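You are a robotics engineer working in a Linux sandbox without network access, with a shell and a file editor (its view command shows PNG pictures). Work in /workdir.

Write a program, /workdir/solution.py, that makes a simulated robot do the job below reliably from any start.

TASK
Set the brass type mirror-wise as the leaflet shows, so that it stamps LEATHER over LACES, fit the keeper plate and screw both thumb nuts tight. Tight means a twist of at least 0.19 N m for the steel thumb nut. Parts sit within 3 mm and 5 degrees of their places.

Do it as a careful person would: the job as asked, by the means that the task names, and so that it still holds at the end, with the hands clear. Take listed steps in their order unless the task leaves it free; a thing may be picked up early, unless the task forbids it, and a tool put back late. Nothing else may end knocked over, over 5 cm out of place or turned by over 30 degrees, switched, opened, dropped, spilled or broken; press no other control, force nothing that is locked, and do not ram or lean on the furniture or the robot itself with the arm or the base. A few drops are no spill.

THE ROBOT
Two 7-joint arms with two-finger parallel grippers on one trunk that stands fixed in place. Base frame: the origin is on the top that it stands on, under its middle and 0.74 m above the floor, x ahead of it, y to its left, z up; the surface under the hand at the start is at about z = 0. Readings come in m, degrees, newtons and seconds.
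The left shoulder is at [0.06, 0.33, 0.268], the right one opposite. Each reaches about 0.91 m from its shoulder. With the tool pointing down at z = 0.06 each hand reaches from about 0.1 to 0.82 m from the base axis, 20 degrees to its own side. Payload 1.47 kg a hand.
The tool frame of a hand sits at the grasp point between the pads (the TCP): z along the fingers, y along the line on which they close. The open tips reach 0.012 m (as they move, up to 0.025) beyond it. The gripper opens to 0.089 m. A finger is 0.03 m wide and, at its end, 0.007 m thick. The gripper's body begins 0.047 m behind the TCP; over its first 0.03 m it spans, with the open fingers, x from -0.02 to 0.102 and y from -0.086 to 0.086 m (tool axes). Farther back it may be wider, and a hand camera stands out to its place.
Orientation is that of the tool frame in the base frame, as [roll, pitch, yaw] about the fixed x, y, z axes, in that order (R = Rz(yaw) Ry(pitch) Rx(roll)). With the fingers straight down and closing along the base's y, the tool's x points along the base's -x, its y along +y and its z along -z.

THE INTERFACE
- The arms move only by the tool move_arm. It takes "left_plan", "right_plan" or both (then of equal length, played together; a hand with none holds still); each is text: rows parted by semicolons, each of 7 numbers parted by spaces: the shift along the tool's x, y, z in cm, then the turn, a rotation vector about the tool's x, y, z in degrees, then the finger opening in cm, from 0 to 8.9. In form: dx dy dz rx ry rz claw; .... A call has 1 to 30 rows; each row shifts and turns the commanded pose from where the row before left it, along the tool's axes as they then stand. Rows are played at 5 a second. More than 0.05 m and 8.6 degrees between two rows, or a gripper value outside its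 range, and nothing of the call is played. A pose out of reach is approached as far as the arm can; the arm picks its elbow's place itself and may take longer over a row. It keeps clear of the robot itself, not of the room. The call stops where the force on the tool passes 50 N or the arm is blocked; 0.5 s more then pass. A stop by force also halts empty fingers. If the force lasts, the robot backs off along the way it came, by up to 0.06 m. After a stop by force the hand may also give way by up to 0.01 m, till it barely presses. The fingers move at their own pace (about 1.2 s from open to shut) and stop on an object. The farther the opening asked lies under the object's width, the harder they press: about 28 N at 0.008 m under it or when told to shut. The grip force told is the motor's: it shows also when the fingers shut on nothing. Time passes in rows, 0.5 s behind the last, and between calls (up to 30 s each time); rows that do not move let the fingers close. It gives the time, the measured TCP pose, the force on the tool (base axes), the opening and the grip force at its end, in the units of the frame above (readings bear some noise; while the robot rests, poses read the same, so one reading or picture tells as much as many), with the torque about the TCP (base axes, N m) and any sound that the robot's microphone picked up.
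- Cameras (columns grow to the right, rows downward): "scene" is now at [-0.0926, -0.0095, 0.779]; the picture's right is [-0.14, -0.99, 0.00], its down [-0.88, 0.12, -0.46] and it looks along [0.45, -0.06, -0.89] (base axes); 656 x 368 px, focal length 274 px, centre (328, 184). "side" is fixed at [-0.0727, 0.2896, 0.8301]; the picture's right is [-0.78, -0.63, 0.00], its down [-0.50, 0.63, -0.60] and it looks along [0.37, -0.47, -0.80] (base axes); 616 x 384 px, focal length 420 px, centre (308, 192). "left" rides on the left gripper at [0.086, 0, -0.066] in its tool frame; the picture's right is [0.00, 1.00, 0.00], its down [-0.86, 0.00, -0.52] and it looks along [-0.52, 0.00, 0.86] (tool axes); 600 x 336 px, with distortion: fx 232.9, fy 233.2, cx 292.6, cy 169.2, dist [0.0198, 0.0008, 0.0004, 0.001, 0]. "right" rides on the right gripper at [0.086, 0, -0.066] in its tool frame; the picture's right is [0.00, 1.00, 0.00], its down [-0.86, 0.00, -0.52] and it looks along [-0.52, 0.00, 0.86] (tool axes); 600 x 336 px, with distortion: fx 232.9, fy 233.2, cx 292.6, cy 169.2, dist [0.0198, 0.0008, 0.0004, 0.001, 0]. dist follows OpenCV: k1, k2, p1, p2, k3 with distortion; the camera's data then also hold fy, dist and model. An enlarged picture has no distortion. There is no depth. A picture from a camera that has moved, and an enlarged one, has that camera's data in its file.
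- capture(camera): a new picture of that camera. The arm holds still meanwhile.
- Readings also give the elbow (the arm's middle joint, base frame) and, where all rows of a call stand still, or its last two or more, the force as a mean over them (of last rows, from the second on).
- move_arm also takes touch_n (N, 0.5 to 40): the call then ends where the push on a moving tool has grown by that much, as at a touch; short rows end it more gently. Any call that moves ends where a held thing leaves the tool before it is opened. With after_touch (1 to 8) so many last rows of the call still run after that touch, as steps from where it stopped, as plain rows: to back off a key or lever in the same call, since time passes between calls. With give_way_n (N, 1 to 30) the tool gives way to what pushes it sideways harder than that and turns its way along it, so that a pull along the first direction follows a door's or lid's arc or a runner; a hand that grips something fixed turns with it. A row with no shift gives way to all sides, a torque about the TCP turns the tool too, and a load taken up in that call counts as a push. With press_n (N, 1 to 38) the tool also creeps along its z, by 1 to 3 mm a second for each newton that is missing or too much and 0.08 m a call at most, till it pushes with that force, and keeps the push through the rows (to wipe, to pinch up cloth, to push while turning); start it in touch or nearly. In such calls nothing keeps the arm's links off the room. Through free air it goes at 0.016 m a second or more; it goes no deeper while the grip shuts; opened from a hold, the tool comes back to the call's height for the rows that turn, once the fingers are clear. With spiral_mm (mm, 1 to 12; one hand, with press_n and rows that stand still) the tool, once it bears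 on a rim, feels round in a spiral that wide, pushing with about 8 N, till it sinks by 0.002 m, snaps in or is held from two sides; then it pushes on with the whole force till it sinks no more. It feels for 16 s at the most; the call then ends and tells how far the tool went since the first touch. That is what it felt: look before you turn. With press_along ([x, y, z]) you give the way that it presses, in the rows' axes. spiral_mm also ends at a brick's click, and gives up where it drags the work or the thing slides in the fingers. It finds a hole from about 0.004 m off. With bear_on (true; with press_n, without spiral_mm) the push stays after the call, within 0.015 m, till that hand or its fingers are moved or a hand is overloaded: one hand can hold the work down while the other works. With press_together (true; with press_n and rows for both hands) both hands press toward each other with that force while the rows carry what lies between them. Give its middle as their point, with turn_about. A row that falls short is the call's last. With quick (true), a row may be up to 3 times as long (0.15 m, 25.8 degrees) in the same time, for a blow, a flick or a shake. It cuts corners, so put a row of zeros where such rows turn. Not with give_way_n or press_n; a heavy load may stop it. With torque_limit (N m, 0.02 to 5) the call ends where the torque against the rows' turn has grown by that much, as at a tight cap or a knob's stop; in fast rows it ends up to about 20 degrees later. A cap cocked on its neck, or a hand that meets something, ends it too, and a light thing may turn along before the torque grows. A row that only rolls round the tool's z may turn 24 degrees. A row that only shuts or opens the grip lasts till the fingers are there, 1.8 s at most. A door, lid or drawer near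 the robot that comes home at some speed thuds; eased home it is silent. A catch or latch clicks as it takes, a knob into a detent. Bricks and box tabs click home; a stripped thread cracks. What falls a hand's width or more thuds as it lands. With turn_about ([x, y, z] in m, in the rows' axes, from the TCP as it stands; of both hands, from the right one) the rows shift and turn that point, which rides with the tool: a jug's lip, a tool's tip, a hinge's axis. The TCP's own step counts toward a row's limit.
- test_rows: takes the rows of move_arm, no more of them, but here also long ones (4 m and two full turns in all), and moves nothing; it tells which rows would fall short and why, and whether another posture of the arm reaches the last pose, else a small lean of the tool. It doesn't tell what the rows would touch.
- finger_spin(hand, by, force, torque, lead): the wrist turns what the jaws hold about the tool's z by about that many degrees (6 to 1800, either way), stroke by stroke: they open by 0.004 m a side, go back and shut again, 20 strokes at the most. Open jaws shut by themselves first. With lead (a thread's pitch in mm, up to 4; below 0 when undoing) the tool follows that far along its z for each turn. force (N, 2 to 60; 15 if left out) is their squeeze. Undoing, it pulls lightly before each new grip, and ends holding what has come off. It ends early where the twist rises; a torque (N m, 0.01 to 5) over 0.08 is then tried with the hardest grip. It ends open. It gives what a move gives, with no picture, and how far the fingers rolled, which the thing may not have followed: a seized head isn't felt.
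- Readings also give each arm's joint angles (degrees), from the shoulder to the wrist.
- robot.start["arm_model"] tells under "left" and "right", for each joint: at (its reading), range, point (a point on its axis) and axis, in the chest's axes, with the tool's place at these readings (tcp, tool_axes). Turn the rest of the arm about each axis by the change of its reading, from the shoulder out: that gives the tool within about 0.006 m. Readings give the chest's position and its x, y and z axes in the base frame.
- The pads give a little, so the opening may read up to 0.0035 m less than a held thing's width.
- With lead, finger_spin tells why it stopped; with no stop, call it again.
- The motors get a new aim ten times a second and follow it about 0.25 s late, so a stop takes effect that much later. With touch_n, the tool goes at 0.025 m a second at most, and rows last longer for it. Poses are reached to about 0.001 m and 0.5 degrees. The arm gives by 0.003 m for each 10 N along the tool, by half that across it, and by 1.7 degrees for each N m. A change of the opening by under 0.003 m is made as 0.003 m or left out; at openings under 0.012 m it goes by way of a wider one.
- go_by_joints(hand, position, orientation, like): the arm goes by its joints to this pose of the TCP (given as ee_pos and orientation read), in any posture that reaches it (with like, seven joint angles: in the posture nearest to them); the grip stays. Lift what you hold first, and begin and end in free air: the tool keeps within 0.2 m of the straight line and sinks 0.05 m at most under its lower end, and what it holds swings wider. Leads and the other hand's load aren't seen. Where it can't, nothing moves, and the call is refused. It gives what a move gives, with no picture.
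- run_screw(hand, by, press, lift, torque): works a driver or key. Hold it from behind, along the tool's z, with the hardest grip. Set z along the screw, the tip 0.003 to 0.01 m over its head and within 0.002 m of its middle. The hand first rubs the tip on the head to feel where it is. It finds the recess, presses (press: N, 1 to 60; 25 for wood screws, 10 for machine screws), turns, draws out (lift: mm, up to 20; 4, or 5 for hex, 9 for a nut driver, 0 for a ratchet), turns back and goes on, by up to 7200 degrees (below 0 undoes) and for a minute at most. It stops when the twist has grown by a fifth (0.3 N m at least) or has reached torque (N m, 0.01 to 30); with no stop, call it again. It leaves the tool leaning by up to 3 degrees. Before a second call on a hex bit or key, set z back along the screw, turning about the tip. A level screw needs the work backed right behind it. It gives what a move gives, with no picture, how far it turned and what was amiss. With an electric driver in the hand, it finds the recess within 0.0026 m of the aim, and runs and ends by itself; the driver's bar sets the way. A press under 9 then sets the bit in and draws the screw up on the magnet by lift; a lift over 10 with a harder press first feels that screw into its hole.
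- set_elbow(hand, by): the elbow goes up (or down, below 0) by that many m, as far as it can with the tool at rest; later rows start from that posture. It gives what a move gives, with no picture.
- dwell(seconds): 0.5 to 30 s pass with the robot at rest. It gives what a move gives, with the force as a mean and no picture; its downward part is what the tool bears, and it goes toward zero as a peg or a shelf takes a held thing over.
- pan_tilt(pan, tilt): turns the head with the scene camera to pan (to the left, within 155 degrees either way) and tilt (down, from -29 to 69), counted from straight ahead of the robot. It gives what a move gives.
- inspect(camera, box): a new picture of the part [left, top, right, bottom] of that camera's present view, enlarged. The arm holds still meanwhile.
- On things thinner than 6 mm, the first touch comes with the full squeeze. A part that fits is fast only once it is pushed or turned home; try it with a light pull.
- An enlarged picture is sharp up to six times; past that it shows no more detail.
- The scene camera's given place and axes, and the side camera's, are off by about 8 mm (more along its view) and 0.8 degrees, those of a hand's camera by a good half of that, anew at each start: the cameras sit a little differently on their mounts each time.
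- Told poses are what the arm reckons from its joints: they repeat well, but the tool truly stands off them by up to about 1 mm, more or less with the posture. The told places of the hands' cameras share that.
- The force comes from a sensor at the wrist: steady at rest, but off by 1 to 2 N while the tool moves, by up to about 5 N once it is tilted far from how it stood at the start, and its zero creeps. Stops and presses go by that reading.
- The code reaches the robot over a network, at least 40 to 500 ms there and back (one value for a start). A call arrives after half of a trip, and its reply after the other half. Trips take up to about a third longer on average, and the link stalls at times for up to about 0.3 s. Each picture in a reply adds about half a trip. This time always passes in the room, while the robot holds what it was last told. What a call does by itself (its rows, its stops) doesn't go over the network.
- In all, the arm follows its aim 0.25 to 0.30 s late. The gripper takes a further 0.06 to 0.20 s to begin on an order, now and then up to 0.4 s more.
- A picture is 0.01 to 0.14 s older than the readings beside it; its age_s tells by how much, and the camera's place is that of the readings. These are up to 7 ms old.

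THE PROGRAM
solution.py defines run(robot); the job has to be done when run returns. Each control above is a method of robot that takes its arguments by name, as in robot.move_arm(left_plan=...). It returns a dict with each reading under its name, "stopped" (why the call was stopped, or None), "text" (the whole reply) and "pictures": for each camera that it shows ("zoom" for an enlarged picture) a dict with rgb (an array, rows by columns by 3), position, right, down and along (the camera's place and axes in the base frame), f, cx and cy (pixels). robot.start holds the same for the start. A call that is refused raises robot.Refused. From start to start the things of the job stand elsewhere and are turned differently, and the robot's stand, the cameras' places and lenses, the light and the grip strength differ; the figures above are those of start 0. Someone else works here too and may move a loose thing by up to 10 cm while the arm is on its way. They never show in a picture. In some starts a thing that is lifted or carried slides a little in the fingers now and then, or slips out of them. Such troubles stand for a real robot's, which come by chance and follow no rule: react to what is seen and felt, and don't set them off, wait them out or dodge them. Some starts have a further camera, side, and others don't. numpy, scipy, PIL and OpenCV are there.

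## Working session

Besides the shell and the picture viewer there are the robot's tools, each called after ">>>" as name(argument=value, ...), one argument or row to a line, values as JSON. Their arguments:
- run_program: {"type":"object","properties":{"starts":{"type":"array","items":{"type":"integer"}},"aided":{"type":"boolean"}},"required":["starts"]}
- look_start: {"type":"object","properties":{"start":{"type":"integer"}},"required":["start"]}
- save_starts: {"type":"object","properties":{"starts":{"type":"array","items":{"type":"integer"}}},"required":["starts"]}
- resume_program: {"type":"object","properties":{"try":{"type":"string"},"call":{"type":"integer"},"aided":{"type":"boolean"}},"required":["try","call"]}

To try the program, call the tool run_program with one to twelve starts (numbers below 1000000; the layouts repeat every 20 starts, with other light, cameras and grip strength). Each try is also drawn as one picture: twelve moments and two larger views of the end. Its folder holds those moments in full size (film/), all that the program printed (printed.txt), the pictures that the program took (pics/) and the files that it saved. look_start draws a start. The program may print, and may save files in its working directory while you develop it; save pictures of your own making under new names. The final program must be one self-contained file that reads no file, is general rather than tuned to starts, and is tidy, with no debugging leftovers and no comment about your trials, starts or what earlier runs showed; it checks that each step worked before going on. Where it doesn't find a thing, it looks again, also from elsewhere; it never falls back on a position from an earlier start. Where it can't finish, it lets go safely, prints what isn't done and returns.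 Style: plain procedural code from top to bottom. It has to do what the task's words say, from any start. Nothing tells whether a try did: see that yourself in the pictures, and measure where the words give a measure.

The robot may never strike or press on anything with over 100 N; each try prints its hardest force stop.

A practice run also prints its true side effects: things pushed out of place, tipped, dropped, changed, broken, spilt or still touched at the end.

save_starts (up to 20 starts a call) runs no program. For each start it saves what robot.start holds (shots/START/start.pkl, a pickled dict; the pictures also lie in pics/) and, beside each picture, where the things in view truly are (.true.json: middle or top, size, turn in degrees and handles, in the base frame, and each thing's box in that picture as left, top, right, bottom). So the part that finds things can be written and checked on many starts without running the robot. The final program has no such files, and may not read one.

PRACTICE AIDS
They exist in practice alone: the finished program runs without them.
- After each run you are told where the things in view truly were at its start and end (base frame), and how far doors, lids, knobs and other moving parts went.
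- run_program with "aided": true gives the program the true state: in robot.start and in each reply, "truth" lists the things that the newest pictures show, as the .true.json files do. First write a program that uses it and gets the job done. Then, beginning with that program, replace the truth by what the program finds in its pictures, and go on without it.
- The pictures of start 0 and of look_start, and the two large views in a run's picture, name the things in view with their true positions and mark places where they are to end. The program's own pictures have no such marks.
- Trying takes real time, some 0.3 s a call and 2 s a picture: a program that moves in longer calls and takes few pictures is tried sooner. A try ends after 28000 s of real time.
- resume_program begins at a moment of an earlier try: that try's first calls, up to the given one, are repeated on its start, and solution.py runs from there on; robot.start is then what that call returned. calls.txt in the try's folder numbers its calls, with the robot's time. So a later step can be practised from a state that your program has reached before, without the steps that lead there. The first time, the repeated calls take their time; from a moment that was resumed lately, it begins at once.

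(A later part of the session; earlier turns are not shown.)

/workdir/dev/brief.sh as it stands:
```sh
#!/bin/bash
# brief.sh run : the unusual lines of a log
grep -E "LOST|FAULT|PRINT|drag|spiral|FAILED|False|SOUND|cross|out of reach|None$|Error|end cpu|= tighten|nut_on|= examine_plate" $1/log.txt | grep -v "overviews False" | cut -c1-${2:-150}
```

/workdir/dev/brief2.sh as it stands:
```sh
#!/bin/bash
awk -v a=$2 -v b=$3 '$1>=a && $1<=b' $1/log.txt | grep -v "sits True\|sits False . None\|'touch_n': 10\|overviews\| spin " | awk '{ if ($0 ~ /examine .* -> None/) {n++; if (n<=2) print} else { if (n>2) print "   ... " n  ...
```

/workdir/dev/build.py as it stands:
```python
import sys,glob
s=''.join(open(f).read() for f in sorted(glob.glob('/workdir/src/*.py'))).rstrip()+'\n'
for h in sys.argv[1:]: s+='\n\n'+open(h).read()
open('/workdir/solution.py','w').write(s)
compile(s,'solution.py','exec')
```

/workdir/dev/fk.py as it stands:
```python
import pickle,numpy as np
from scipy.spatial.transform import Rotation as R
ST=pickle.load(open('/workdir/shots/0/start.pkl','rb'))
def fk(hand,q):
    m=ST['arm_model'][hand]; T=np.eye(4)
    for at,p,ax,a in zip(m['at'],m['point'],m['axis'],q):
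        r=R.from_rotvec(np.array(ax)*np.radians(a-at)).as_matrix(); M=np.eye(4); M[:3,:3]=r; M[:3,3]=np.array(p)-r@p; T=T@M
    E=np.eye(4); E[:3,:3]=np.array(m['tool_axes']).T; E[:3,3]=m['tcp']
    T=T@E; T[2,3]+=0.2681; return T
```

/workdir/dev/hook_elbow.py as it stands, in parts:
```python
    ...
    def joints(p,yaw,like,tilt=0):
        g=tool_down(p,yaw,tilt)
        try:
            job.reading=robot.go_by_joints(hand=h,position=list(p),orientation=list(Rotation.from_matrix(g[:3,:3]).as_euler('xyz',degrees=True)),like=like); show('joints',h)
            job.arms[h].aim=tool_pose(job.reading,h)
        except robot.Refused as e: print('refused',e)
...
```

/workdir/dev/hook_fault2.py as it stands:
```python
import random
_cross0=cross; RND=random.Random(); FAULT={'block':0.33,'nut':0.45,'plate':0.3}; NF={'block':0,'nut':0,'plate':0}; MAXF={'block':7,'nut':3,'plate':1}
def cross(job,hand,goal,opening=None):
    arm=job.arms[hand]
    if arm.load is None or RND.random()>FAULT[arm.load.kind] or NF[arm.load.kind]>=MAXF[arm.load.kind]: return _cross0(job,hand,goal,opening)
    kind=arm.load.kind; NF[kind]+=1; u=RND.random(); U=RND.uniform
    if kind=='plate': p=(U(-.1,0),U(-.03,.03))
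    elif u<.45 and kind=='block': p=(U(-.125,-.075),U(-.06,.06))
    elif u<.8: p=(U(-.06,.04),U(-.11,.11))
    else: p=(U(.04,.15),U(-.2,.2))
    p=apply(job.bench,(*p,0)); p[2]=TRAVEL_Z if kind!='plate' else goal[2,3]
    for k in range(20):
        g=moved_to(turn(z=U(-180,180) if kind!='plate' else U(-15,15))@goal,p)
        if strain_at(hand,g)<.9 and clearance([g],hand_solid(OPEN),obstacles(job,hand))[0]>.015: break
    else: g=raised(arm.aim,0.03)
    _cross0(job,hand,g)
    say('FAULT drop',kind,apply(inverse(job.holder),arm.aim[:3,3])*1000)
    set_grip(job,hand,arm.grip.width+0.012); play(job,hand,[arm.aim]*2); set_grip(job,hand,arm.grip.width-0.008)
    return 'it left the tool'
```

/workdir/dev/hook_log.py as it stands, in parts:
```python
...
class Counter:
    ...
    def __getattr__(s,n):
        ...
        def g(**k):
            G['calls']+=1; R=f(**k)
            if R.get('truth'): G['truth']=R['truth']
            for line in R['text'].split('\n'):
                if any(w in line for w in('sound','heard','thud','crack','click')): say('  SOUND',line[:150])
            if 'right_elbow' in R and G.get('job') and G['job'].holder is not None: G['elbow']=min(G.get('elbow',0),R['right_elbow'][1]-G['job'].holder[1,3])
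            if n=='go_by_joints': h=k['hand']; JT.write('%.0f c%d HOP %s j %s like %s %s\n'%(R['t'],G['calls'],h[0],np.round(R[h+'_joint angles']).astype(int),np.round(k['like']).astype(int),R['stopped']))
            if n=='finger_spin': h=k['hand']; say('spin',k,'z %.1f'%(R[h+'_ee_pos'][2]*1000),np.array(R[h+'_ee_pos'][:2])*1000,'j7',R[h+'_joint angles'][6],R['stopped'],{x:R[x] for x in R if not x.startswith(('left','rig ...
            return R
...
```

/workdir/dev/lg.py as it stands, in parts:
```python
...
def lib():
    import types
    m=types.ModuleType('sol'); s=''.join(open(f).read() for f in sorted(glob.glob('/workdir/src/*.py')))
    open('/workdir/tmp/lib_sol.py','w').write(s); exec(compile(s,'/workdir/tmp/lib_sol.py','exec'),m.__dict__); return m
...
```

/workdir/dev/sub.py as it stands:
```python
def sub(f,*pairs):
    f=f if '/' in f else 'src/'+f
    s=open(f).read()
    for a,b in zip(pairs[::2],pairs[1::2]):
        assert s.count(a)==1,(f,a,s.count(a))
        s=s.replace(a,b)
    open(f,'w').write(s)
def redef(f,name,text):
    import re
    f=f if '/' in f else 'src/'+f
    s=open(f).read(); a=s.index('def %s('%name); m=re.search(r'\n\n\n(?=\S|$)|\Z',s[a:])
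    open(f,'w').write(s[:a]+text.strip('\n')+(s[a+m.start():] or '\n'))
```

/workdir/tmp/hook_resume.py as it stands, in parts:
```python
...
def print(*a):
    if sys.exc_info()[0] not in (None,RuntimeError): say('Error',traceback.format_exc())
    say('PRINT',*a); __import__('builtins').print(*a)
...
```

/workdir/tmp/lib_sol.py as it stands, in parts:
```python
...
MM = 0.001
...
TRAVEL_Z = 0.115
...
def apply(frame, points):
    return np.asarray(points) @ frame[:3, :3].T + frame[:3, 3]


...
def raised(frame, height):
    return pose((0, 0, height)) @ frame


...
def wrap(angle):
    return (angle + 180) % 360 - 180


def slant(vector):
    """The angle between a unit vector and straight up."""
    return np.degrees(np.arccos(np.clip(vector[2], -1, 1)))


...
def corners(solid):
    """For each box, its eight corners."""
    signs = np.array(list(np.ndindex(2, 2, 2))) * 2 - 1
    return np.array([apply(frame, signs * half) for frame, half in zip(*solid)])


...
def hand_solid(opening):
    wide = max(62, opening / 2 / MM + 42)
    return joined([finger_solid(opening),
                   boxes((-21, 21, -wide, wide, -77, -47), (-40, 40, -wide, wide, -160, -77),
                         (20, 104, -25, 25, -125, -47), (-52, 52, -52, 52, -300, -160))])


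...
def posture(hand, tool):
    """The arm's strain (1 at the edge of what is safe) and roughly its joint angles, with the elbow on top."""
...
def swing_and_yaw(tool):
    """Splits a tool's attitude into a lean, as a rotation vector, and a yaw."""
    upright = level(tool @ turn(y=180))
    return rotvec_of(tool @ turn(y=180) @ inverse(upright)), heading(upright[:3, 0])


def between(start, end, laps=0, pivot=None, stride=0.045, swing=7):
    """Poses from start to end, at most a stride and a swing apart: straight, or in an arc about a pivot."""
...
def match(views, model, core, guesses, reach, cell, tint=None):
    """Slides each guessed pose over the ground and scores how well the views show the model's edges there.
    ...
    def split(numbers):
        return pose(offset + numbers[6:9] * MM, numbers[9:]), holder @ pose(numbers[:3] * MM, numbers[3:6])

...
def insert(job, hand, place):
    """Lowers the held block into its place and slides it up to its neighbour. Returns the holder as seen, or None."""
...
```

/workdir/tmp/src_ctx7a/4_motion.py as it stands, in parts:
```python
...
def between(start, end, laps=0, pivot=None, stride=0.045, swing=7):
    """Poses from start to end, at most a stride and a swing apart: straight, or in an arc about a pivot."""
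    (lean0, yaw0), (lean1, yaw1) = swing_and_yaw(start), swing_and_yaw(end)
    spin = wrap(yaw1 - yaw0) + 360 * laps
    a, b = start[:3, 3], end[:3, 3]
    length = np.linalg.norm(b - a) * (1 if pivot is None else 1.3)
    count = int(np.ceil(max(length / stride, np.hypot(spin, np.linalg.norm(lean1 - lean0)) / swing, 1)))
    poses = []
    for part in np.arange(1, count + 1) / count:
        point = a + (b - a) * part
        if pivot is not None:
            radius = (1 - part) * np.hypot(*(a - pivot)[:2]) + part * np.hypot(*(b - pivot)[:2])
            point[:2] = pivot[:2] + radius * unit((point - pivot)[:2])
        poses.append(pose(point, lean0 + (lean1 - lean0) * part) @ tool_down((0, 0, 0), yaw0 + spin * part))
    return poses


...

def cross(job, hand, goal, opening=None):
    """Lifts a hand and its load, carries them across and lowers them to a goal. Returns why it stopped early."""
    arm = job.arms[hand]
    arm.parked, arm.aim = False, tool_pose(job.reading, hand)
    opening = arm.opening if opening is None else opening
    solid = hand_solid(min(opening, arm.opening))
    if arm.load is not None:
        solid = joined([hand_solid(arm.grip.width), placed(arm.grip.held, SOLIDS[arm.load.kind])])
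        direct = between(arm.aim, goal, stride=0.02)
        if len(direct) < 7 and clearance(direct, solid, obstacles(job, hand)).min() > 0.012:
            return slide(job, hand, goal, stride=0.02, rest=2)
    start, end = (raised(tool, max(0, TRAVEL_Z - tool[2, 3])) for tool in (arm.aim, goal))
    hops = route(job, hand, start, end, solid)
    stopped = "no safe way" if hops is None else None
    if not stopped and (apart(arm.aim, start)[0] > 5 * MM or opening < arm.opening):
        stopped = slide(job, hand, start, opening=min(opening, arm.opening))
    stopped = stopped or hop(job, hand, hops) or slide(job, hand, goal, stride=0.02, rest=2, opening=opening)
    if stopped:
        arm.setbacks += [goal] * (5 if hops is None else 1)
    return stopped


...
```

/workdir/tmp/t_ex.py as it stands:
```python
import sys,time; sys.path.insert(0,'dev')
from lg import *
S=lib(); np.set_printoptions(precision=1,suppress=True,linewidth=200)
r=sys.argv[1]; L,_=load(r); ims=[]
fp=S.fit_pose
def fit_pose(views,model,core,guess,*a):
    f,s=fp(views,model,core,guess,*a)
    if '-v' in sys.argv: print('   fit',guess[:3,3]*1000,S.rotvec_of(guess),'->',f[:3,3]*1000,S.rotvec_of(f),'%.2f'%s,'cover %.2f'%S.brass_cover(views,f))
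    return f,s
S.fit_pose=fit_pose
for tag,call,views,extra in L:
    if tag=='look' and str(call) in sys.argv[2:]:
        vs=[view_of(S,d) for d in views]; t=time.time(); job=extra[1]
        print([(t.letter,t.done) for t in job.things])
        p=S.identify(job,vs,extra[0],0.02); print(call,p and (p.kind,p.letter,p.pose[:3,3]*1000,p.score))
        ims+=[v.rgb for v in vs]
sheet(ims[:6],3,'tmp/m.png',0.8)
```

```bash
cd /workdir && cat >> tmp/t_hops.py <<'EOF'
print()
for r in sorted([r for r in rows if r[3]<45],key=lambda r:-r[0])[:22]: print('dip %.0f low %.0f off %.0f lean %.0f (%.0f>%.0f)'%(r[0]*1000,r[1]*1000,r[2]*1000,r[3],r[9],r[10]),r[4],r[5],r[6].astype(int),r[7].astype(int),r[8].astype(int))
EOF
python3 tmp/t_hops.py 025 026 027 | tail -22
```

```text
dip 41 low 46 off 8 lean 22 (43>21) 026_start236 1048 [117  22 -65 134 -67  10 101] [ 31  -4  17 145 -27  23  42] [ 47  -4   0 145   0  23  44]
dip 33 low 45 off 20 lean 40 (28>65) 025_start217 634 [  9  -3  21 141 -24  62  90] [ 93  24 -41 130 -35  78 146] [ 54  19   0 129   0  87 155]
dip 33 low 70 off 7 lean 9 (46>37) 025_start212 605 [-20  17  60 132  57  34 -86] [ 50  -5 -23 141  50  47 -70] [ 26  -4   0 141   0  49 -71]
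dip 30 low 51 off 15 lean 39 (28>65) 026_start237 684 [ 20  -4  24 143 -34  51  91] [107  19 -34 134 -47  75 148] [ 74  16   0 133   0  82 153]
dip 27 low 55 off 9 lean 34 (34>65) 026_start234 379 [ 22  33  27 101  27  44 -34] [ -10   54   63  113   53   20 -124] [  41   32    0  110    0   55 -137]
dip 26 low 69 off 11 lean 34 (34>65) 026_start223 770 [ 11   0 -12 136  30  68 -78] [ -64   19   44  133   38   80 -146] [ -22   14    0  131    0   88 -153]
dip 25 low 49 off 17 lean 29 (40>65) 025_start212 595 [ 23  39  32  98  30  40 -20] [   3   65   65  102   32   10 -106] [  50   40    0   96    0   49 -131]
dip 24 low 81 off 5 lean 10 (47>37) 026_start230 2615 [-24  15  51 130  54  44 -90] [ 44  -3 -30 138  46  54 -76] [ 14  -2   0 138   0  55 -77]
dip 23 low 83 off 3 lean 9 (47>37) 027_start250 882 [-22  16  54 130  54  41 -89] [ 27  -2  -8 138  49  53 -74] [ 19  -2   0 138   0  53 -75]
dip 23 low 58 off 10 lean 37 (32>64) 025_start212 524 [ 50   5 -15 132 -24  67  87] [ 96  24 -48 133 -36  74 144] [ 50  17   0 131   0  85 154]
dip 22 low 59 off 4 lean 41 (25>65) 025_start206 510 [  -4    4   19  134   32   49 -104] [ -55   20   41  135   44   74 -147] [ -15   16    0  134    0   83 -154]
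dip 22 low 55 off 11 lean 42 (20>25) 026_start221 572 [  56   10  -18  131  -23   26 -121] [  17   17   22  118   23   53 -142] [  37   16    0  118    0   55 -147]
dip 21 low 68 off 15 lean 20 (40>60) 026_start227 1299 [ 46 -30 -37 162  32  45 -88] [ -59    3   43  149   52   74 -152] [ -16    3    0  148    0   76 -153]
dip 20 low 61 off 2 lean 37 (32>65) 026_start236 723 [ 51  13 -16 122 -21  69  84] [ 95  28 -42 126 -31  79 144] [ 55  22   0 124   0  89 154]
dip 19 low 55 off 12 lean 32 (36>65) 025_start218 661 [ 19  34  32 104  28  40 -28] [  -9   55   65  114   54   16 -125] [  43   31    0  111    0   53 -138]
dip 19 low 83 off 5 lean 9 (46>38) 026_start230 571 [-20  16  52 130  54  41 -88] [ 30  -2 -11 137  49  53 -74] [ 20  -2   0 137   0  53 -74]
dip 18 low 55 off 20 lean 42 (13>30) 027_start240 457 [  54   33    7   91   10   61 -134] [  85   33  -22  101  -23   31 -109] [ 66  32   0  99   0  36 -98]
dip 18 low 62 off 6 lean 41 (25>65) 026_start221 573 [  17   17   22  118   23   53 -142] [  -1   42   41  107   34   73 -132] [  33   34    0  105    0   87 -144]
dip 18 low 60 off 6 lean 38 (32>66) 025_start205 415 [ 52  14 -15 121 -20  70  86] [ 94  32 -40 120 -29  82 142] [ 57  25   0 118   0  91 154]
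dip 17 low 67 off 9 lean 33 (65>32) 026_start234 781 [ 64  18 -20 132 -37  85 154] [ 18  -8  20 146 -25  64  98] [ 39  -7   0 146   0  66 101]
dip 16 low 68 off 1 lean 27 (38>65) 025_start219 574 [ 12  34  31 101  28  52 -33] [ -14   45   54  114   45   45 -125] [  31   31    0  111    0   70 -139]
dip 16 low 64 off 1 lean 28 (37>65) 026_start230 602 [ 12  32  30 104  29  51 -34] [ -15   43   54  117   48   45 -127] [  32   29    0  114    0   69 -140]
```

```bash
cd /workdir && cat > tmp/t_hops2.py <<'EOF'
import sys,re,glob,pickle; sys.path.insert(0,'/workdir/dev')
from fk import *
from lg import lib
S=lib()
np.set_printoptions(precision=2,suppress=True,linewidth=200)
pts=S.corners(S.hand_solid(0.03)).reshape(-1,3); pts=np.vstack([pts,[[0,0,.04]]])
def ik(h,T,q):
    q=np.array(q,float)
    def err(q):
        F=fk(h,q); return np.r_[(T[:3,3]-F[:3,3]),0.3*R.from_matrix(T[:3,:3]@F[:3,:3].T).as_rotvec()]
    for _ in range(25):
        e=err(q)
        if np.linalg.norm(e)<3e-4: break
        J=np.column_stack([(e-err(q+d))/np.radians(.1) for d in np.eye(7)*.1])
        dq=np.degrees(J.T@np.linalg.solve(J@J.T+1e-4*np.eye(6),e)); q+=dq*min(1,15/np.abs(dq).max())
    return q
def dip(h,a,q):
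    low=np.array([S.apply(fk(h,a+(q-a)*t),pts)[:,2].min() for t in np.linspace(0,1,7)]); return low.min()
cases=[]
for f in sorted(sum((glob.glob('runs/%s*/joints.txt'%p) for p in ('025','026','027')),[])):
    last={}
    for line in open(f):
        m=re.match(r'(\d+) c(\d+) (HOP )?([lr]) j \[([^\]]*)\]( like \[([^\]]*)\])?',line)
        h={'l':'left','r':'right'}[m[4]]; q=np.array(m[5].split(),float)
        if m[3] and h in last and np.abs(q-last[h])[[2,4]].max()>20:
            if dip(h,last[h],q)<0.066: cases.append((h,last[h],q,np.array(m[7].split(),float),f[5:-11],m[2]))
        last[h]=q
print(len(cases)); res=[]
for h,a,q,like,f,c in cases[:int(sys.argv[1])]:
    A,B=fk(h,a),fk(h,q); qq=ik(h,B,like); out=[dip(h,a,q)]
    lean=np.linalg.norm(S.swing_and_yaw(A)[0]-S.swing_and_yaw(B)[0])
    for lim in (30,20,12):
        n=int(np.ceil(max(lean/lim,1))); spin=S.wrap(S.swing_and_yaw(B)[1]-S.swing_and_yaw(A)[1])
        P=S.between(A,B,stride=9,swing=np.hypot(spin,lean)/n+1e-6); qs=[a]+[ik(h,p,S.posture(h,p)[1]) for p in P]
        out.append(min(dip(h,x,y) for x,y in zip(qs,qs[1:])))
    res.append(out+[np.abs(qq-q).max()])
    if min(out[2:])<.06: print(f,c,'ik err %.0f'%np.abs(qq-q).max(),'lean %.0f'%lean,np.round(np.array(out)*1000),[np.round(x).astype(int).tolist() for x in qs][:8])
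res=np.array(res); print('ik err pct',np.percentile(res[:,4],[50,90,100])); print(np.percentile(res[:,:4],[0,5,20,50],axis=0)*1000)
EOF
time python3 tmp/t_hops2.py 200 | cut -c1-330
```

```text
133
025_start206 659 ik err 2 lean 65 [26. 53. 55. 57.] [[-11, 46, 52, 112, 45, 45, -124], [22, 31, 16, 107, 60, 56, -126], [26, 30, 14, 104, 48, 51, -115], [31, 30, 11, 100, 35, 49, -103], [36, 32, 8, 94, 22, 51, -91], [42, 35, 4, 87, 10, 55, -80], [48, 40, 0, 77, 0, 62, -73]]
025_start218 528 ik err 0 lean 64 [41. 51. 53. 54.] [[122, 47, -60, 116, -76, 19, 139], [90, 28, -23, 113, -80, 33, 123], [87, 27, -20, 111, -60, 30, 101], [81, 27, -14, 108, -39, 32, 79], [76, 29, -8, 102, -22, 39, 61], [72, 32, -3, 93, -9, 48, 47], [68, 37, 0, 82, 0, 60, 38]]
025_start218 669 ik err 2 lean 65 [15. 35. 38. 40.] [[-9, 56, 66, 114, 53, 15, -124], [26, 31, 23, 109, 74, 36, -120], [30, 30, 19, 107, 56, 33, -100], [35, 30, 14, 103, 37, 36, -79], [41, 32, 8, 96, 21, 42, -62], [45, 35, 4, 87, 9, 52, -50], [49, 41, 0, 76, 0, 63, -41]]
025_start218 738 ik err 2 lean 65 [25. 54. 57. 60.] [[-4, 45, 54, 114, 53, 38, -127], [29, 29, 17, 111, 66, 51, -121], [32, 27, 14, 109, 53, 46, -104], [36, 26, 11, 107, 39, 45, -86], [41, 27, 8, 104, 25, 46, -69], [46, 28, 4, 99, 11, 50, -53], [51, 31, 0, 93, 0, 56, -39]]
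025_start219 582 ik err 1 lean 65 [14. 49. 52. 55.] [[-14, 46, 54, 114, 44, 45, -125], [21, 30, 15, 109, 60, 57, -128], [25, 29, 14, 106, 49, 52, -117], [29, 29, 11, 102, 36, 50, -105], [35, 31, 8, 97, 23, 51, -93], [40, 34, 4, 90, 11, 54, -83], [45, 38, 0, 82, 0, 60, -75]]
026_start230 610 ik err 3 lean 65 [10. 42. 47. 52.] [[-16, 44, 55, 117, 47, 44, -128], [23, 23, 12, 119, 66, 56, -133], [29, 17, 10, 123, 58, 50, -125], [36, 12, 7, 127, 47, 44, -113], [43, 8, 4, 129, 33, 40, -99], [48, 6, 1, 131, 16, 40, -83], [53, 5, 0, 131, 0, 44, -67]]
026_start234 387 ik err 3 lean 65 [12. 35. 39. 42.] [[-10, 54, 63, 113, 52, 20, -124], [24, 30, 21, 110, 73, 39, -116], [28, 28, 18, 110, 57, 36, -93], [33, 26, 13, 108, 40, 36, -69], [38, 26, 8, 105, 24, 40, -47], [43, 27, 3, 100, 10, 47, -28], [48, 30, 0, 94, 0, 56, -12]]
026_start236 1048 ik err 14 lean 22 [46. 53. 54. 54.] [[117, 22, -65, 134, -67, 10, 101], [54, 3, -4, 139, -61, 21, 79], [46, -4, 2, 145, -29, 23, 44]]
027_start248 624 ik err 1 lean 54 [46. 50. 53. 55.] [[130, 30, -58, 128, -70, 25, 128], [87, 15, -13, 126, -70, 36, 109], [83, 14, -10, 126, -51, 33, 83], [79, 13, -6, 124, -31, 34, 56], [75, 14, -2, 120, -13, 40, 32], [72, 16, 0, 115, 0, 48, 12]]
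ik err pct [ 3.06 34.1  48.51]
[[-28.84  35.1   38.2   40.26]
 [ 13.56  52.87  54.64  56.56]
 [ 31.66  67.65  71.2   72.22]
 [ 43.09  72.66  74.5   75.96]]
real	0m22.451s
user	0m22.478s
sys	0m0.124s
```

```bash
cd /workdir && cat > tmp/ed3.py <<'EOF'
import sys; sys.path.insert(0,'dev')
from sub import sub, redef
sub('src/4_motion.py','''    spin = wrap(yaw1 - yaw0) + 360 * laps
''','''    spin, sway = wrap(yaw1 - yaw0) + 360 * laps, np.linalg.norm(lean1 - lean0)
''','''max(length / stride, np.hypot(spin, np.linalg.norm(lean1 - lean0)) / swing, 1)''','''max(length / stride, np.hypot(spin, sway) / swing, sway / 20.5, 1)''',
'''    start, end = (raised(tool, max(0, TRAVEL_Z - tool[2, 3])) for tool in (arm.aim, goal))
''','''    start, end = at_travel_height(arm.aim), at_travel_height(goal)
''','''def cross(job, hand, goal, opening=None):''','''def at_travel_height(tool):
    """The tool raised clear of the work; more so if it leans, as moves by the joints then sag on the way."""
    return raised(tool, max(0, TRAVEL_Z + 0.6 * MM * slant(-tool[:3, 2]) - tool[2, 3]))


def cross(job, hand, goal, opening=None):''')
EOF
python3 tmp/ed3.py; cat > tmp/t_hops3.py <<'EOF'
exec(open('tmp/t_hops2.py').read().split('print(len(cases))')[0])
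res=[]
for h,a,q,like,f,c in cases:
    A,B=S.at_travel_height(fk(h,a)),S.at_travel_height(fk(h,q)); a2=ik(h,A,a)
    P=S.between(A,B,stride=.12,swing=100); qs=[a2]+[ik(h,p,S.posture(h,p)[1]) for p in P]
    e=max(np.linalg.norm(fk(h,x)[:3,3]-p[:3,3]) for x,p in zip(qs,[A]+P))
    res.append((min(dip(h,x,y) for x,y in zip(qs,qs[1:]))*1000,e*1000,S.posture(h,fk(h,q))[0],S.posture(h,B)[0],S.posture(h,fk(h,a))[0],S.posture(h,A)[0],np.abs(np.array(qs)[:,6]).max()))
print(np.percentile(np.array(res),[0,5,50,95,100],axis=0))
EOF
python3 tmp/t_hops3.py
```

```text
[[ 67.81   0.     0.11   0.06   0.1    0.08  80.52]
 [ 75.65   0.01   0.15   0.11   0.14   0.1  115.02]
 [ 82.85   0.09   0.61   0.61   0.42   0.4  145.2 ]
 [ 98.79   0.23   0.77   0.77   0.79   0.79 151.91]
 [103.9    0.3    1.01   1.02   0.84   0.85 157.43]]
```

```bash
cd /workdir && python3 dev/build.py && awk 'length>120' solution.py; python3 - <<'EOF'
import ast,re,collections
s=open('/workdir/solution.py').read(); t=ast.parse(s)
names=collections.Counter(n.id for n in ast.walk(t) if isinstance(n,ast.Name) and isinstance(n.ctx,ast.Load))
for n in t.body:
    d=[n.name] if isinstance(n,ast.FunctionDef) else [x.id for tg in getattr(n,'targets',[]) for x in ast.walk(tg) if isinstance(x,ast.Name)]
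    for x in d:
        if not names[x]: print('unused',x)
for f in ast.walk(t):
    if isinstance(f,ast.FunctionDef):
        loads={n.id for n in ast.walk(f) if isinstance(n,ast.Name) and isinstance(n.ctx,ast.Load)}
        for a in [n.id for n in ast.walk(f) if isinstance(n,ast.Name) and isinstance(n.ctx,ast.Store)]+[a.arg for a in f.args.args]:
            if a not in loads and a!='_': print('unused local',f.name,a)
print(len(s.splitlines()))
EOF
sed -n '/^def fit_plate/,/^# ----/p' solution.py; cat dev/hook_fault.py; python3 dev/build.py dev/hook_fault2.py dev/hook_log.py
```

```text
unused STUD_HEIGHT
unused run
2037
def fit_plate(job):
    for _ in range(12):
        plate = plate_of(job)
        if job.holder_in_doubt:
            track_holder(job)
        if plate_seated(job, plate) and review_type(job):
            plate.done, plate.pose = True, job.holder @ PLATE_SEAT
            return
        ready = all(place.block for place in job.places) and stray_on_holder(job) is None
        grip = fitting = plan_grip(job, plate, suits_studs(job)) if ready else None
        if grip is None and not (ready and apart(plate.pose, plate_rest(job, plate.pose))[0] < 5 * MM):
            grip = plan_grip(job, plate, suits_rails(job, plate))
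        if grip is None:
            rearrange(job, plate)
        elif pick(job, plate, grip):
            if fitting and lower_plate(job, grip.hand):
                release(job, grip.hand)
                examine_plate(job, job.holder[:3, 3])
            elif still_held(job, grip.hand):
                put_plate_back(job, grip.hand)
                set_type(job)
    raise RuntimeError("the keeper plate does not go on")


# ---------------------------------------------------------------- the thumb nuts
import random
_cross0=cross; RND=random.Random(); FAULT={'block':0.3,'nut':0.4,'plate':0.6}; NF={'block':0,'nut':0,'plate':0}; MAXF={'block':7,'nut':3,'plate':2}
def cross(job,hand,goal,opening=None):
    arm=job.arms[hand]
    if arm.load is None or RND.random()>FAULT[arm.load.kind] or NF[arm.load.kind]>=MAXF[arm.load.kind]: return _cross0(job,hand,goal,opening)
    kind=arm.load.kind; NF[kind]+=1
    u=RND.choice([RND.random(),0.75+0.25*RND.random(),1.0]); a,b=arm.aim[:3,3],goal[:3,3]
    p=a+(b-a)*u+[RND.gauss(0,.008),RND.gauss(0,.008),0]; p[2]=(max(TRAVEL_Z,b[2]) if u<1 and kind!='plate' else b[2])
    _cross0(job,hand,moved_to(goal,p))
    say('FAULT drop',kind,'u %.2f'%u,apply(inverse(job.holder),p)*1000)
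    set_grip(job,hand,arm.grip.width+0.012); play(job,hand,[arm.aim]*2); set_grip(job,hand,arm.grip.width-0.008)
    return 'it left the tool'
```

```bash
cd /workdir && sed -i '/^STUD_HEIGHT/d' src/1_head.py && python3 - <<'EOF'
import sys; sys.path.insert(0,'dev')
from sub import sub
sub('dev/hook_log.py',"            G['calls']+=1; R=f(**k)\n","            if G['calls']>3000: raise RuntimeError('call limit')\n            G['calls']+=1; R=f(**k)\n")
EOF
python3 dev/build.py dev/hook_fault.py dev/hook_log.py; tail -3 solution.py
```

```text
    finally:
        say('end cpu %.0f elbow %.2f peak MB %d'%(time.process_time()-t0,G.get('elbow',0),__import__('resource').getrusage(0).ru_maxrss/1024))
        pickle.dump((LOG,snap(G['job'])),open('log.pkl','wb'))
```

>>> run_program(
  starts=[261,266,269,274,275,278],
  aided=true,
)

```text
start 261: the program ran to its end; ended at 3398 s after 2078 calls; force stops 0; side effects: none; picture: runs/032_start261/film.png
truly, at the start (base frame, m): type holder middle [0.339, 0.065, 0.029], turned -90.0 degrees; letter l block middle [0.363, -0.134, 0.026], turned 82.0 degrees; letter e block middle [0.441, 0.21, 0.026], turned 95.0 degrees; letter a block middle [0.22, -0.064, 0.026], turned 179.0 degrees; letter t block middle [0.285, 0.329, 0.026], turned -145.0 degrees; letter h block middle [0.488, 0.027, 0.012], turned -89.0 degrees; letter e block middle [0.468, 0.108, 0.008], turned -51.0 degrees; letter r block middle [0.462, -0.105, 0.012], turned 40.0 degrees; letter l block middle [0.277, 0.232, 0.026], turned -170.0 degrees; letter a block middle [0.477, -0.062, 0.011], turned 85.0 degrees; letter c block middle [0.395, -0.096, 0.026], turned -59.0 degrees; letter e block middle [0.361, -0.22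, 0.026], turned 58.0 degrees; letter s block middle [0.442, 0.245, 0.026], turned 70.0 degrees; blue keeper plate middle [0.2, 0.065, 0.024], turned -90.0 degrees; steel thumb nut middle [0.204, 0.289, 0.019], turned -149.0 degrees; steel thumb nut middle [0.452, -0.159, 0.013], turned 116.0 degrees
truly, at the end (base frame, m): type holder middle [0.338, 0.066, 0.029], turned -90.0 degrees; letter l block middle [0.316, 0.017, 0.034], turned -90.0 degrees; letter e block middle [0.316, 0.033, 0.034], turned -90.0 degrees; letter a block middle [0.316, 0.049, 0.034], turned -90.0 degrees; letter t block middle [0.316, 0.065, 0.034], turned -90.0 degrees; letter h block middle [0.316, 0.081, 0.034], turned -90.0 degrees; letter e block middle [0.316, 0.097, 0.034], turned -90.0 degrees; letter r block middle [0.316, 0.113, 0.034], turned -90.0 degrees; letter l block middle [0.282, 0.033, 0.034], turned -90.0 degrees; letter a block middle [0.282, 0.049, 0.034], turned -90.0 degrees; letter c block middle [0.282, 0.065, 0.034], turned -90.0 degrees; letter e block middle [0.282, 0.081, 0.034], turned -90.0 degrees; letter s block middle [0.282, 0.098, 0.034], turned -90.0 degrees; blue keeper plate middle [0.299, 0.066, 0.032], turned -90.0 degrees; steel thumb nut middle [0.299, 0.154, 0.039], turned 144.0 degrees; steel thumb nut middle [0.299, -0.022, 0.039], turned -107.0 degrees
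The type is set, the keeper plate is on and both thumb nuts are tight.

start 266: the program ran to its end; ended at 3368 s after 1889 calls; force stops 0; side effects: none; picture: runs/032_start266/film.png
truly, at the start (base frame, m): type holder middle [0.339, 0.065, 0.029], turned -90.0 degrees; letter l block middle [0.476, -0.021, 0.011], turned -89.0 degrees; letter e block middle [0.473, 0.1, 0.008], turned -127.0 degrees; letter a block middle [0.326, -0.221, 0.026], turned 169.0 degrees; letter t block middle [0.227, 0.331, 0.026], turned -118.0 degrees; letter h block middle [0.49, 0.077, 0.008], turned 91.0 degrees; letter e block middle [0.471, 0.227, 0.008], turned 151.0 degrees; letter r block middle [0.36, -0.105, 0.026], turned 123.0 degrees; letter l block middle [0.319, 0.322, 0.026], turned 140.0 degrees; letter a block middle [0.432, -0.09, 0.026], turned -20.0 degrees; letter c block middle [0.342, 0.253, 0.026], turned 22.0 degrees; letter e block middle [0.376, -0.195, 0.026], turned -25.0 degrees; letter s block middle [0.46, 0.18, 0.012], turned 103.0 degrees; blue keeper plate middle [0.2, 0.065, 0.024], turned -90.0 degrees; steel thumb nut middle [0.227, 0.233, 0.019], turned 102.0 degrees; steel thumb nut middle [0.215, -0.067, 0.019], turned 63.0 degrees
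truly, at the end (base frame, m): type holder middle [0.338, 0.064, 0.029], turned -90.0 degrees; letter l block middle [0.282, 0.032, 0.034], turned -90.0 degrees; letter e block middle [0.282, 0.08, 0.034], turned -90.0 degrees; letter a block middle [0.282, 0.048, 0.034], turned -90.0 degrees; letter t block middle [0.316, 0.064, 0.034], turned -90.0 degrees; letter h block middle [0.316, 0.08, 0.034], turned -90.0 degrees; letter e block middle [0.316, 0.096, 0.034], turned -90.0 degrees; letter r block middle [0.316, 0.113, 0.034], turned -90.0 degrees; letter l block middle [0.316, 0.016, 0.034], turned -90.0 degrees; letter a block middle [0.316, 0.048, 0.034], turned -90.0 degrees; letter c block middle [0.282, 0.064, 0.034], turned -90.0 degrees; letter e block middle [0.316, 0.032, 0.034], turned -90.0 degrees; letter s block middle [0.282, 0.097, 0.034], turned -90.0 degrees; blue keeper plate middle [0.299, 0.064, 0.032], turned -90.0 degrees; steel thumb nut middle [0.299, 0.153, 0.039], turned 102.0 degrees; steel thumb nut middle [0.299, -0.023, 0.039], turned 7.0 degrees
The type is set, the keeper plate is on and both thumb nuts are tight.

start 269: the program ran to its end; ended at 4454 s after 3001 calls; force stops 0; side effects: none; picture: runs/032_start269/film.png
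truly, at the start (base frame, m): type holder middle [0.389, 0.015, 0.029], turned -90.0 degrees; letter l block middle [0.485, -0.161, 0.026], turned -19.0 degrees; letter e block middle [0.508, 0.195, 0.012], turned 32.0 degrees; letter a block middle [0.33, -0.157, 0.026], turned -76.0 degrees; letter t block middle [0.355, 0.343, 0.008], turned 131.0 degrees; letter h block middle [0.392, -0.143, 0.026], turned 140.0 degrees; letter e block middle [0.449, 0.215, 0.026], turned -50.0 degrees; letter r block middle [0.45, -0.2, 0.026], turned -90.0 degrees; letter l block middle [0.275, 0.22, 0.026], turned 79.0 degrees; letter a block middle [0.474, -0.116, 0.026], turned 34.0 degrees; letter c block middle [0.361, 0.16, 0.026], turned 86.0 degrees; letter e block middle [0.385, -0.271, 0.026], turned -170.0 degrees; letter s block middle [0.398, 0.201, 0.026], turned 9.0 degrees; blue keeper plate middle [0.25, 0.015, 0.024], turned -90.0 degrees; steel thumb nut middle [0.267, 0.27, 0.019], turned 31.0 degrees; steel thumb nut middle [0.317, -0.312, 0.005], turned -67.0 degrees
truly, at the end (base frame, m): type holder middle [0.39, 0.015, 0.029], turned -90.0 degrees; letter l block middle [0.334, -0.018, 0.034], turned -90.0 degrees; letter e block middle [0.368, 0.046, 0.034], turned -90.0 degrees; letter a block middle [0.368, -0.002, 0.034], turned -90.0 degrees; letter t block middle [0.368, 0.014, 0.034], turned -90.0 degrees; letter h block middle [0.368, 0.03, 0.034], turned -90.0 degrees; letter e block middle [0.368, -0.018, 0.034], turned -90.0 degrees; letter r block middle [0.368, 0.062, 0.034], turned -90.0 degrees; letter l block middle [0.368, -0.034, 0.034], turned -90.0 degrees; letter a block middle [0.334, -0.002, 0.034], turned -90.0 degrees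; letter c block middle [0.334, 0.014, 0.034], turned -90.0 degrees; letter e block middle [0.334, 0.03, 0.034], turned -90.0 degrees; letter s block middle [0.334, 0.047, 0.034], turned -90.0 degrees; blue keeper plate middle [0.351, 0.015, 0.032], turned -90.0 degrees; steel thumb nut middle [0.267, 0.27, 0.019], turned 31.0 degrees; steel thumb nut middle [0.348, -0.108, 0.019], turned 2.0 degrees
Stopped, as call limit. Not done: tightening the right thumb nut, tightening the left thumb nut.
The right hand: call limit.

start 274: the program ran to its end; ended at 4212 s after 2574 calls; force stops 0; side effects: none; picture: runs/032_start274/film.png
truly, at the start (base frame, m): type holder middle [0.339, 0.065, 0.029], turned -90.0 degrees; letter l block middle [0.476, -0.012, 0.011], turned -110.0 degrees; letter e block middle [0.394, 0.223, 0.026], turned -113.0 degrees; letter a block middle [0.285, -0.185, 0.026], turned 56.0 degrees; letter t block middle [0.246, 0.236, 0.026], turned -30.0 degrees; letter h block middle [0.404, -0.071, 0.026], turned 77.0 degrees; letter e block middle [0.458, 0.142, 0.012], turned 15.0 degrees; letter r block middle [0.476, -0.113, 0.011], turned 102.0 degrees; letter l block middle [0.25, 0.392, 0.008], turned -88.0 degrees; letter a block middle [0.357, -0.081, 0.026], turned -141.0 degrees; letter c block middle [0.467, 0.264, 0.008], turned -37.0 degrees; letter e block middle [0.221, -0.081, 0.026], turned -24.0 degrees; letter s block middle [0.444, 0.192, 0.026], turned -6.0 degrees; blue keeper plate middle [0.2, 0.065, 0.024], turned -90.0 degrees; steel thumb nut middle [0.242, 0.284, 0.019], turned -179.0 degrees; steel thumb nut middle [0.331, -0.193, 0.019], turned -131.0 degrees
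truly, at the end (base frame, m): type holder middle [0.338, 0.064, 0.029], turned -90.0 degrees; letter l block middle [0.316, 0.016, 0.034], turned -90.0 degrees; letter e block middle [0.316, 0.096, 0.034], turned -90.0 degrees; letter a block middle [0.281, 0.048, 0.034], turned -90.0 degrees; letter t block middle [0.316, 0.064, 0.034], turned -90.0 degrees; letter h block middle [0.316, 0.08, 0.034], turned -90.0 degrees; letter e block middle [0.282, 0.08, 0.034], turned -90.0 degrees; letter r block middle [0.316, 0.113, 0.034], turned -90.0 degrees; letter l block middle [0.282, 0.032, 0.034], turned -90.0 degrees; letter a block middle [0.316, 0.048, 0.034], turned -90.0 degrees; letter c block middle [0.282, 0.064, 0.034], turned -90.0 degrees; letter e block middle [0.316, 0.032, 0.034], turned -90.0 degrees; letter s block middle [0.282, 0.096, 0.034], turned -90.0 degrees; blue keeper plate middle [0.299, 0.064, 0.032], turned -90.0 degrees; steel thumb nut middle [0.299, 0.152, 0.039], turned -124.0 degrees; steel thumb nut middle [0.298, -0.024, 0.039], turned -143.0 degrees
The type is set, the keeper plate is on and both thumb nuts are tight.

start 275: the program ran to its end; ended at 553 s after 413 calls; force stops 0; side effects: none; picture: runs/032_start275/film.png
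truly, at the start (base frame, m): type holder middle [0.389, -0.071, 0.029], turned -91.0 degrees; letter l block middle [0.481, -0.28, 0.026], turned -144.0 degrees; letter e block middle [0.537, -0.162, 0.012], turned -159.0 degrees; letter a block middle [0.358, -0.31, 0.026], turned -10.0 degrees; letter t block middle [0.269, 0.087, 0.026], turned 177.0 degrees; letter h block middle [0.53, -0.048, 0.011], turned 115.0 degrees; letter e block middle [0.451, 0.119, 0.026], turned -20.0 degrees; letter r block middle [0.426, -0.201, 0.026], turned 87.0 degrees; letter l block middle [0.271, 0.164, 0.026], turned 127.0 degrees; letter a block middle [0.464, -0.216, 0.026], turned -4.0 degrees; letter c block middle [0.409, 0.086, 0.026], turned -110.0 degrees; letter e block middle [0.448, -0.327, 0.026], turned -5.0 degrees; letter s block middle [0.497, 0.133, 0.026], turned 72.0 degrees; blue keeper plate middle [0.25, -0.07, 0.024], turned -91.0 degrees; steel thumb nut middle [0.344, 0.136, 0.019], turned 128.0 degrees; steel thumb nut middle [0.218, -0.241, 0.019], turned -117.0 degrees
truly, at the end (base frame, m): type holder middle [0.389, -0.071, 0.029], turned -91.0 degrees; letter l block middle [0.367, -0.12, 0.034], turned -91.0 degrees; letter e block middle [0.537, -0.162, 0.012], turned -159.0 degrees; letter a block middle [0.358, -0.31, 0.026], turned -10.0 degrees; letter t block middle [0.368, -0.037, 0.034], turned -3.0 degrees; letter h block middle [0.53, -0.048, 0.011], turned 115.0 degrees; letter e block middle [0.367, -0.104, 0.034], turned -91.0 degrees; letter r block middle [0.426, -0.201, 0.026], turned 87.0 degrees; letter l block middle [0.271, 0.164, 0.026], turned 127.0 degrees; letter a block middle [0.367, -0.087, 0.034], turned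 -91.0 degrees; letter c block middle [0.409, 0.086, 0.026], turned -110.0 degrees; letter e block middle [0.448, -0.327, 0.026], turned -5.0 degrees; letter s block middle [0.497, 0.133, 0.026], turned 72.0 degrees; blue keeper plate middle [0.25, -0.07, 0.024], turned -91.0 degrees; steel thumb nut middle [0.344, 0.136, 0.019], turned 128.0 degrees; steel thumb nut middle [0.218, -0.241, 0.019], turned -117.0 degrees
Stopped, as no hand can get at a block. Not done: setting the type, fitting the keeper plate, tightening the right thumb nut, tightening the left thumb nut.

start 278: the program ran to its end; ended at 3177 s after 1851 calls; force stops 0; side effects: none; picture: runs/032_start278/film.png
truly, at the start (base frame, m): type holder middle [0.328, 0.003, 0.029], turned -88.0 degrees; letter l block middle [0.371, -0.166, 0.026], turned 89.0 degrees; letter e block middle [0.429, 0.0, 0.026], turned 8.0 degrees; letter a block middle [0.128, -0.142, 0.011], turned 133.0 degrees; letter t block middle [0.296, 0.301, 0.026], turned -93.0 degrees; letter h block middle [0.475, 0.15, 0.008], turned 59.0 degrees; letter e block middle [0.321, 0.218, 0.026], turned -88.0 degrees; letter r block middle [0.471, -0.108, 0.011], turned 76.0 degrees; letter l block middle [0.246, 0.253, 0.026], turned -33.0 degrees; letter a block middle [0.441, -0.196, 0.026], turned -55.0 degrees; letter c block middle [0.461, 0.129, 0.011], turned -85.0 degrees; letter e block middle [0.373, -0.262, 0.026], turned -23.0 degrees; letter s block middle [0.329, 0.163, 0.026], turned 113.0 degrees; blue keeper plate middle [0.19, -0.002, 0.024], turned -88.0 degrees; steel thumb nut middle [0.267, 0.177, 0.019], turned 7.0 degrees; steel thumb nut middle [0.277, -0.293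, 0.019], turned -63.0 degrees
truly, at the end (base frame, m): type holder middle [0.327, 0.005, 0.029], turned -89.0 degrees; letter l block middle [0.306, -0.044, 0.034], turned -89.0 degrees; letter e block middle [0.306, -0.028, 0.034], turned -89.0 degrees; letter a block middle [0.272, -0.013, 0.034], turned -89.0 degrees; letter t block middle [0.305, 0.004, 0.034], turned -89.0 degrees; letter h block middle [0.305, 0.02, 0.034], turned -89.0 degrees; letter e block middle [0.305, 0.036, 0.034], turned -89.0 degrees; letter r block middle [0.305, 0.052, 0.034], turned -89.0 degrees; letter l block middle [0.272, -0.029, 0.034], turned -89.0 degrees; letter a block middle [0.306, -0.012, 0.034], turned -89.0 degrees; letter c block middle [0.272, 0.003, 0.034], turned -89.0 degrees; letter e block middle [0.271, 0.019, 0.034], turned -89.0 degrees; letter s block middle [0.271, 0.036, 0.034], turned -89.0 degrees; blue keeper plate middle [0.288, 0.004, 0.032], turned -89.0 degrees; steel thumb nut middle [0.287, 0.092, 0.039], turned -34.0 degrees; steel thumb nut middle [0.29, -0.084, 0.039], turned -149.0 degrees
The type is set, the keeper plate is on and both thumb nuts are tight.
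```

```bash
cd /workdir; for s in 261 266 269 274 275 278; do echo "$s: $(grep -c FAULT runs/032_start$s/log.txt) faults, $(grep -c LOST runs/032_start$s/log.txt) lost, $(grep -c ' drag ' runs/032_start$s/log.txt) drags, $(grep -c 'examine .*None$' runs/032_start$s/log.txt) empty; $(grep track_holder runs/032_start$s/log.txt | tail -1 | cut -c14-)"; done; dev/brief2.sh runs/032_start275 470 600; echo; dev/brief.sh runs/032_start269 120 | tail -22
```

```text
261: 11 faults, 11 lost, 0 drags, 13 empty;  track_holder [-0.5  1.2  0. ] [ 0.   0.  -0.1]
266: 9 faults, 9 lost, 0 drags, 4 empty;  = track_holder [-0.  0.  0.] [ 0.  0. -0.]
269: 9 faults, 12 lost, 2 drags, 4 empty;  track_holder [ 1.  -0.3  0. ] [ 0.  -0.  -0.1]
274: 8 faults, 8 lost, 0 drags, 50 empty;  track_holder [-1.5 -0.7  0. ] [-0.   0.  -0.2]
275: 1 faults, 1 lost, 1 drags, 0 empty;    = track_holder [0. 0. 0.] [ 0.  0. -0.]
278: 7 faults, 7 lost, 0 drags, 3 empty;  track_holder [-0.6  2.6  0. ] [ 0.   0.  -1.1]
 470.1 c376 = track_holder [0. 0. 0.] [0. 0. -0.]
 477.7 c383 = examine_plate plate None [250.5 -68.9 22.9] tilt1 yaw-0.8 s0.99
 490.3 c392 = examine [362.9 -72.5] -> block None [369. -38.1 32.5] tilt103 yaw-83.9 s0.92
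 490.3 c392 review_type 
 527.0 c399 = track_holder [0. 0. 0.] [0. 0. -0.]
 535.8 c408 = review_type True
 535.8 c408 rearrange block None [369. -38.1 32.5] tilt103 yaw-83.9 s0.92
 535.8 c408 drag block None [369. -38.1 32.5] tilt103 yaw-83.9 s0.92
 535.8 c408 PRINT Stopped, as no hand can get at a block. Not done: setting the type, fitting the keeper plate, tightening the right thumb n
 553.1 c413 end cpu 131 elbow -0.35 peak MB 166

4042.8 c2726= lower_plate False
4077.0 c2748= examine_plate plate None [251.3  17.4  22.9] tilt0 yaw-0.4 s0.99
4120.6 c2777  FAULT drop plate u 1.00 [-56.8 -41.8  53.7]
4124.6 c2780  = cross it left the tool
4124.6 c2780  LOST plate [294.6 -25.2  66.4]
4124.6 c2780= lower_plate False
4132.2 c2787= examine_plate plate None [292.6 -26.   27.7] tilt9 yaw0.4 s0.97
4188.0 c2821= examine_plate plate None [251.1  16.1  22.6] tilt0 yaw0.2 s0.98
4229.9 c2850  FAULT drop plate u 0.64 [-63.5 -35.9  53.2]
4233.8 c2853  = cross it left the tool
4233.8 c2853  LOST plate [287.9 -20.6  67. ]
4233.8 c2853= lower_plate False
4241.4 c2860= examine_plate plate None [289.2 -21.   26.7] tilt7 yaw-0.8 s0.98
4301.1 c2893= examine_plate plate None [250.7  15.1  22.8] tilt0 yaw-0.2 s1.00
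4357.8 c2929    move left {'press_n': 6, 'spiral_mm': 3} err [ -1.1   1.8 -10. ] F [-1.2  0.4  0.1] w60.2 stopped in row
4368.3 c2938= examine_plate plate None [351.8  15.6  32. ] tilt0 yaw-0.3 s0.91
4432.8 c2985  = cross stopped (right hand): the held thing left the tool; the commanded pose is now the measured one
4432.8 c2985  LOST nut [349.9 -83.9  92.4]
4432.8 c2985= start_nut False
4453.6 c3001PRINT Stopped, as call limit. Not done: tightening the right thumb nut, tightening the left thumb nut.
4453.6 c3001PRINT The right hand: call limit.
4453.6 c3001end cpu 951 elbow -0.52 peak MB 200
```

```bash
cd /workdir && python3 tmp/t_ex.py runs/032_start275 392 -v 2>&1 | tail -12; grep -E "work_on|FAULT|LOST|drag" runs/032_start269/log.txt | awk '{print $1,$2,$3,$4,$5,$6,$7,$8,$9}' | cut -c1-70 | head -90
```

```text
   fit [368.9 -52.5  35.9] [ 10.5  12.5 -79.5] -> [369.  -52.3  37.3] [  9.2  12.6 -80.3] 0.25 cover 0.12
   fit [369.9 -52.5  36.8] [14.7  3.9 29.8] -> [369.6 -53.1  37.6] [15.3  5.7 28.2] 0.22 cover 0.11
   fit [370.9 -52.5  38.3] [29.3  7.9 29.3] -> [370.4 -52.8  38.4] [27.  10.4 27.1] 0.18 cover 0.14
   fit [370.9 -52.5  36.8] [11.  13.1 99.4] -> [370.7 -52.7  37.4] [ 15.2  14.5 101.2] 0.28 cover -0.11
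   fit [367.9 -52.5  35.9] [  14.4   10.1 -109.3] -> [367.4 -52.4  36.7] [  15.3   12.1 -110. ] 0.20 cover 0.11
   fit [370.9 -52.5  38.3] [30.  0.  0.] -> [371.1 -52.3  37.9] [30.5 -1.7 -0.3] 0.19 cover 0.18
   fit [370.9 -92.5  59.9] [-13.1  11.   99.4] -> [370.7 -92.4  61. ] [-13.3  11.5  99.4] 0.37 cover -0.09
   fit [372.9 -53.5  35.9] [-1.3 15.   9.9] -> [372.4 -53.2  36.3] [-4.1 16.7  7.4] 0.20 cover -0.08
   fit [370.9 -52.5  38.8] [43.9 11.8 28.4] -> [370.8 -52.7  38.5] [43.2 10.7 28.1] 0.23 cover 0.11
   fit [369.9 -52.5  36.6] [ 20.9  24.9 -78. ] -> [369.9 -52.3  36.2] [ 19.   26.1 -79.1] 0.25 cover 0.13
   fit [370.9 -52.5  38.3] [21.9 26.1 97.4] -> [370.7 -52.7  38.9] [23.5 21.9 96.8] 0.28 cover -0.17
392 None
329.2 c257 work_on letter 1 of LEATHER  
387.1 c296 work_on letter 2 of LEATHER  
426.6 c326 work_on letter 3 of LEATHER  
444.6 c339 FAULT drop block u 0.78 [ 3.
448.6 c342 LOST block [353.3 -43.5 91.6]  
559.2 c401 work_on letter 3 of LEATHER  
608.7 c437 work_on letter 3 of LEATHER  
681.1 c492 work_on letter 4 of LEATHER  
730.1 c528 work_on letter 4 of LEATHER  
784.9 c565 work_on letter 4 of LEATHER  
811.8 c581 FAULT drop block u 0.96 [32.2 11.4
816.0 c584 LOST block [382.4 16.6 91.6]  
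923.6 c663 work_on letter 4 of LEATHER  
996.1 c718 work_on letter 5 of LEATHER  
1020.1 c734 FAULT drop block u 0.79 [22.6 2.5
1024.3 c737 LOST block [372.5 7.6 92.3]  
1115.5 c795 work_on letter 5 of LEATHER  
1166.9 c832 work_on letter 5 of LEATHER  
1236.2 c885 work_on letter 6 of LEATHER  
1266.3 c903 FAULT drop block u 1.00 [14.7 31.7
1270.2 c906 LOST block [364.5 37.2 64. ] 
1367.3 c963 drag block None [368.2 59.9 32.7] tilt92
1408.1 c980 drag block None [368. 52.3 32.8] tilt92
1525.1 c1035work_on letter 6 of LEATHER   
1555.0 c1053 FAULT drop block u 1.00 [23. 52.5
1559.0 c1056 LOST block [372.8 58.4 64.1]  
2655.2 c1695work_on letter 6 of LEATHER   
2674.4 c1706 LOST block [353.6 256. 93.2]  
2754.2 c1770work_on letter 6 of LEATHER   
2823.7 c1820work_on letter 6 of LEATHER   
2883.8 c1866work_on letter 7 of LEATHER   
2909.2 c1883 FAULT drop block u 0.89 [18.1 31.4
2913.3 c1886 LOST block [368.3 36.3 92. ] 
3146.2 c2059 FAULT drop block u 0.84 [ 40.5
3150.2 c2062 LOST block [ 385.8 -156.4 91.5] 
3228.3 c2118work_on letter 3 of LEATHER   
3345.3 c2211work_on letter 3 of LEATHER   
3385.8 c2239work_on letter 4 of LEATHER   
3424.4 c2267work_on letter 4 of LEATHER   
3466.4 c2295work_on letter 5 of LEATHER   
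3507.8 c2326work_on letter 6 of LEATHER   
3542.3 c2352work_on letter 7 of LEATHER   
3580.7 c2380work_on letter 1 of LACES   
3598.2 c2392 LOST block [ 486. -159.9 65.8] 
3628.2 c2417work_on letter 1 of LACES   
3671.0 c2447work_on letter 2 of LACES   
3729.1 c2493work_on letter 3 of LACES   
3792.4 c2541work_on letter 4 of LACES   
3859.3 c2588work_on letter 4 of LACES   
3899.2 c2614work_on letter 5 of LACES   
4120.6 c2777 FAULT drop plate u 1.00 [-56.8 -41.8
4124.6 c2780 LOST plate [294.6 -25.2 66.4]  
4229.9 c2850 FAULT drop plate u 0.64 [-63.5 -35.9
4233.8 c2853 LOST plate [287.9 -20.6 67. ] 
4432.8 c2985 LOST nut [349.9 -83.9 92.4]  
```

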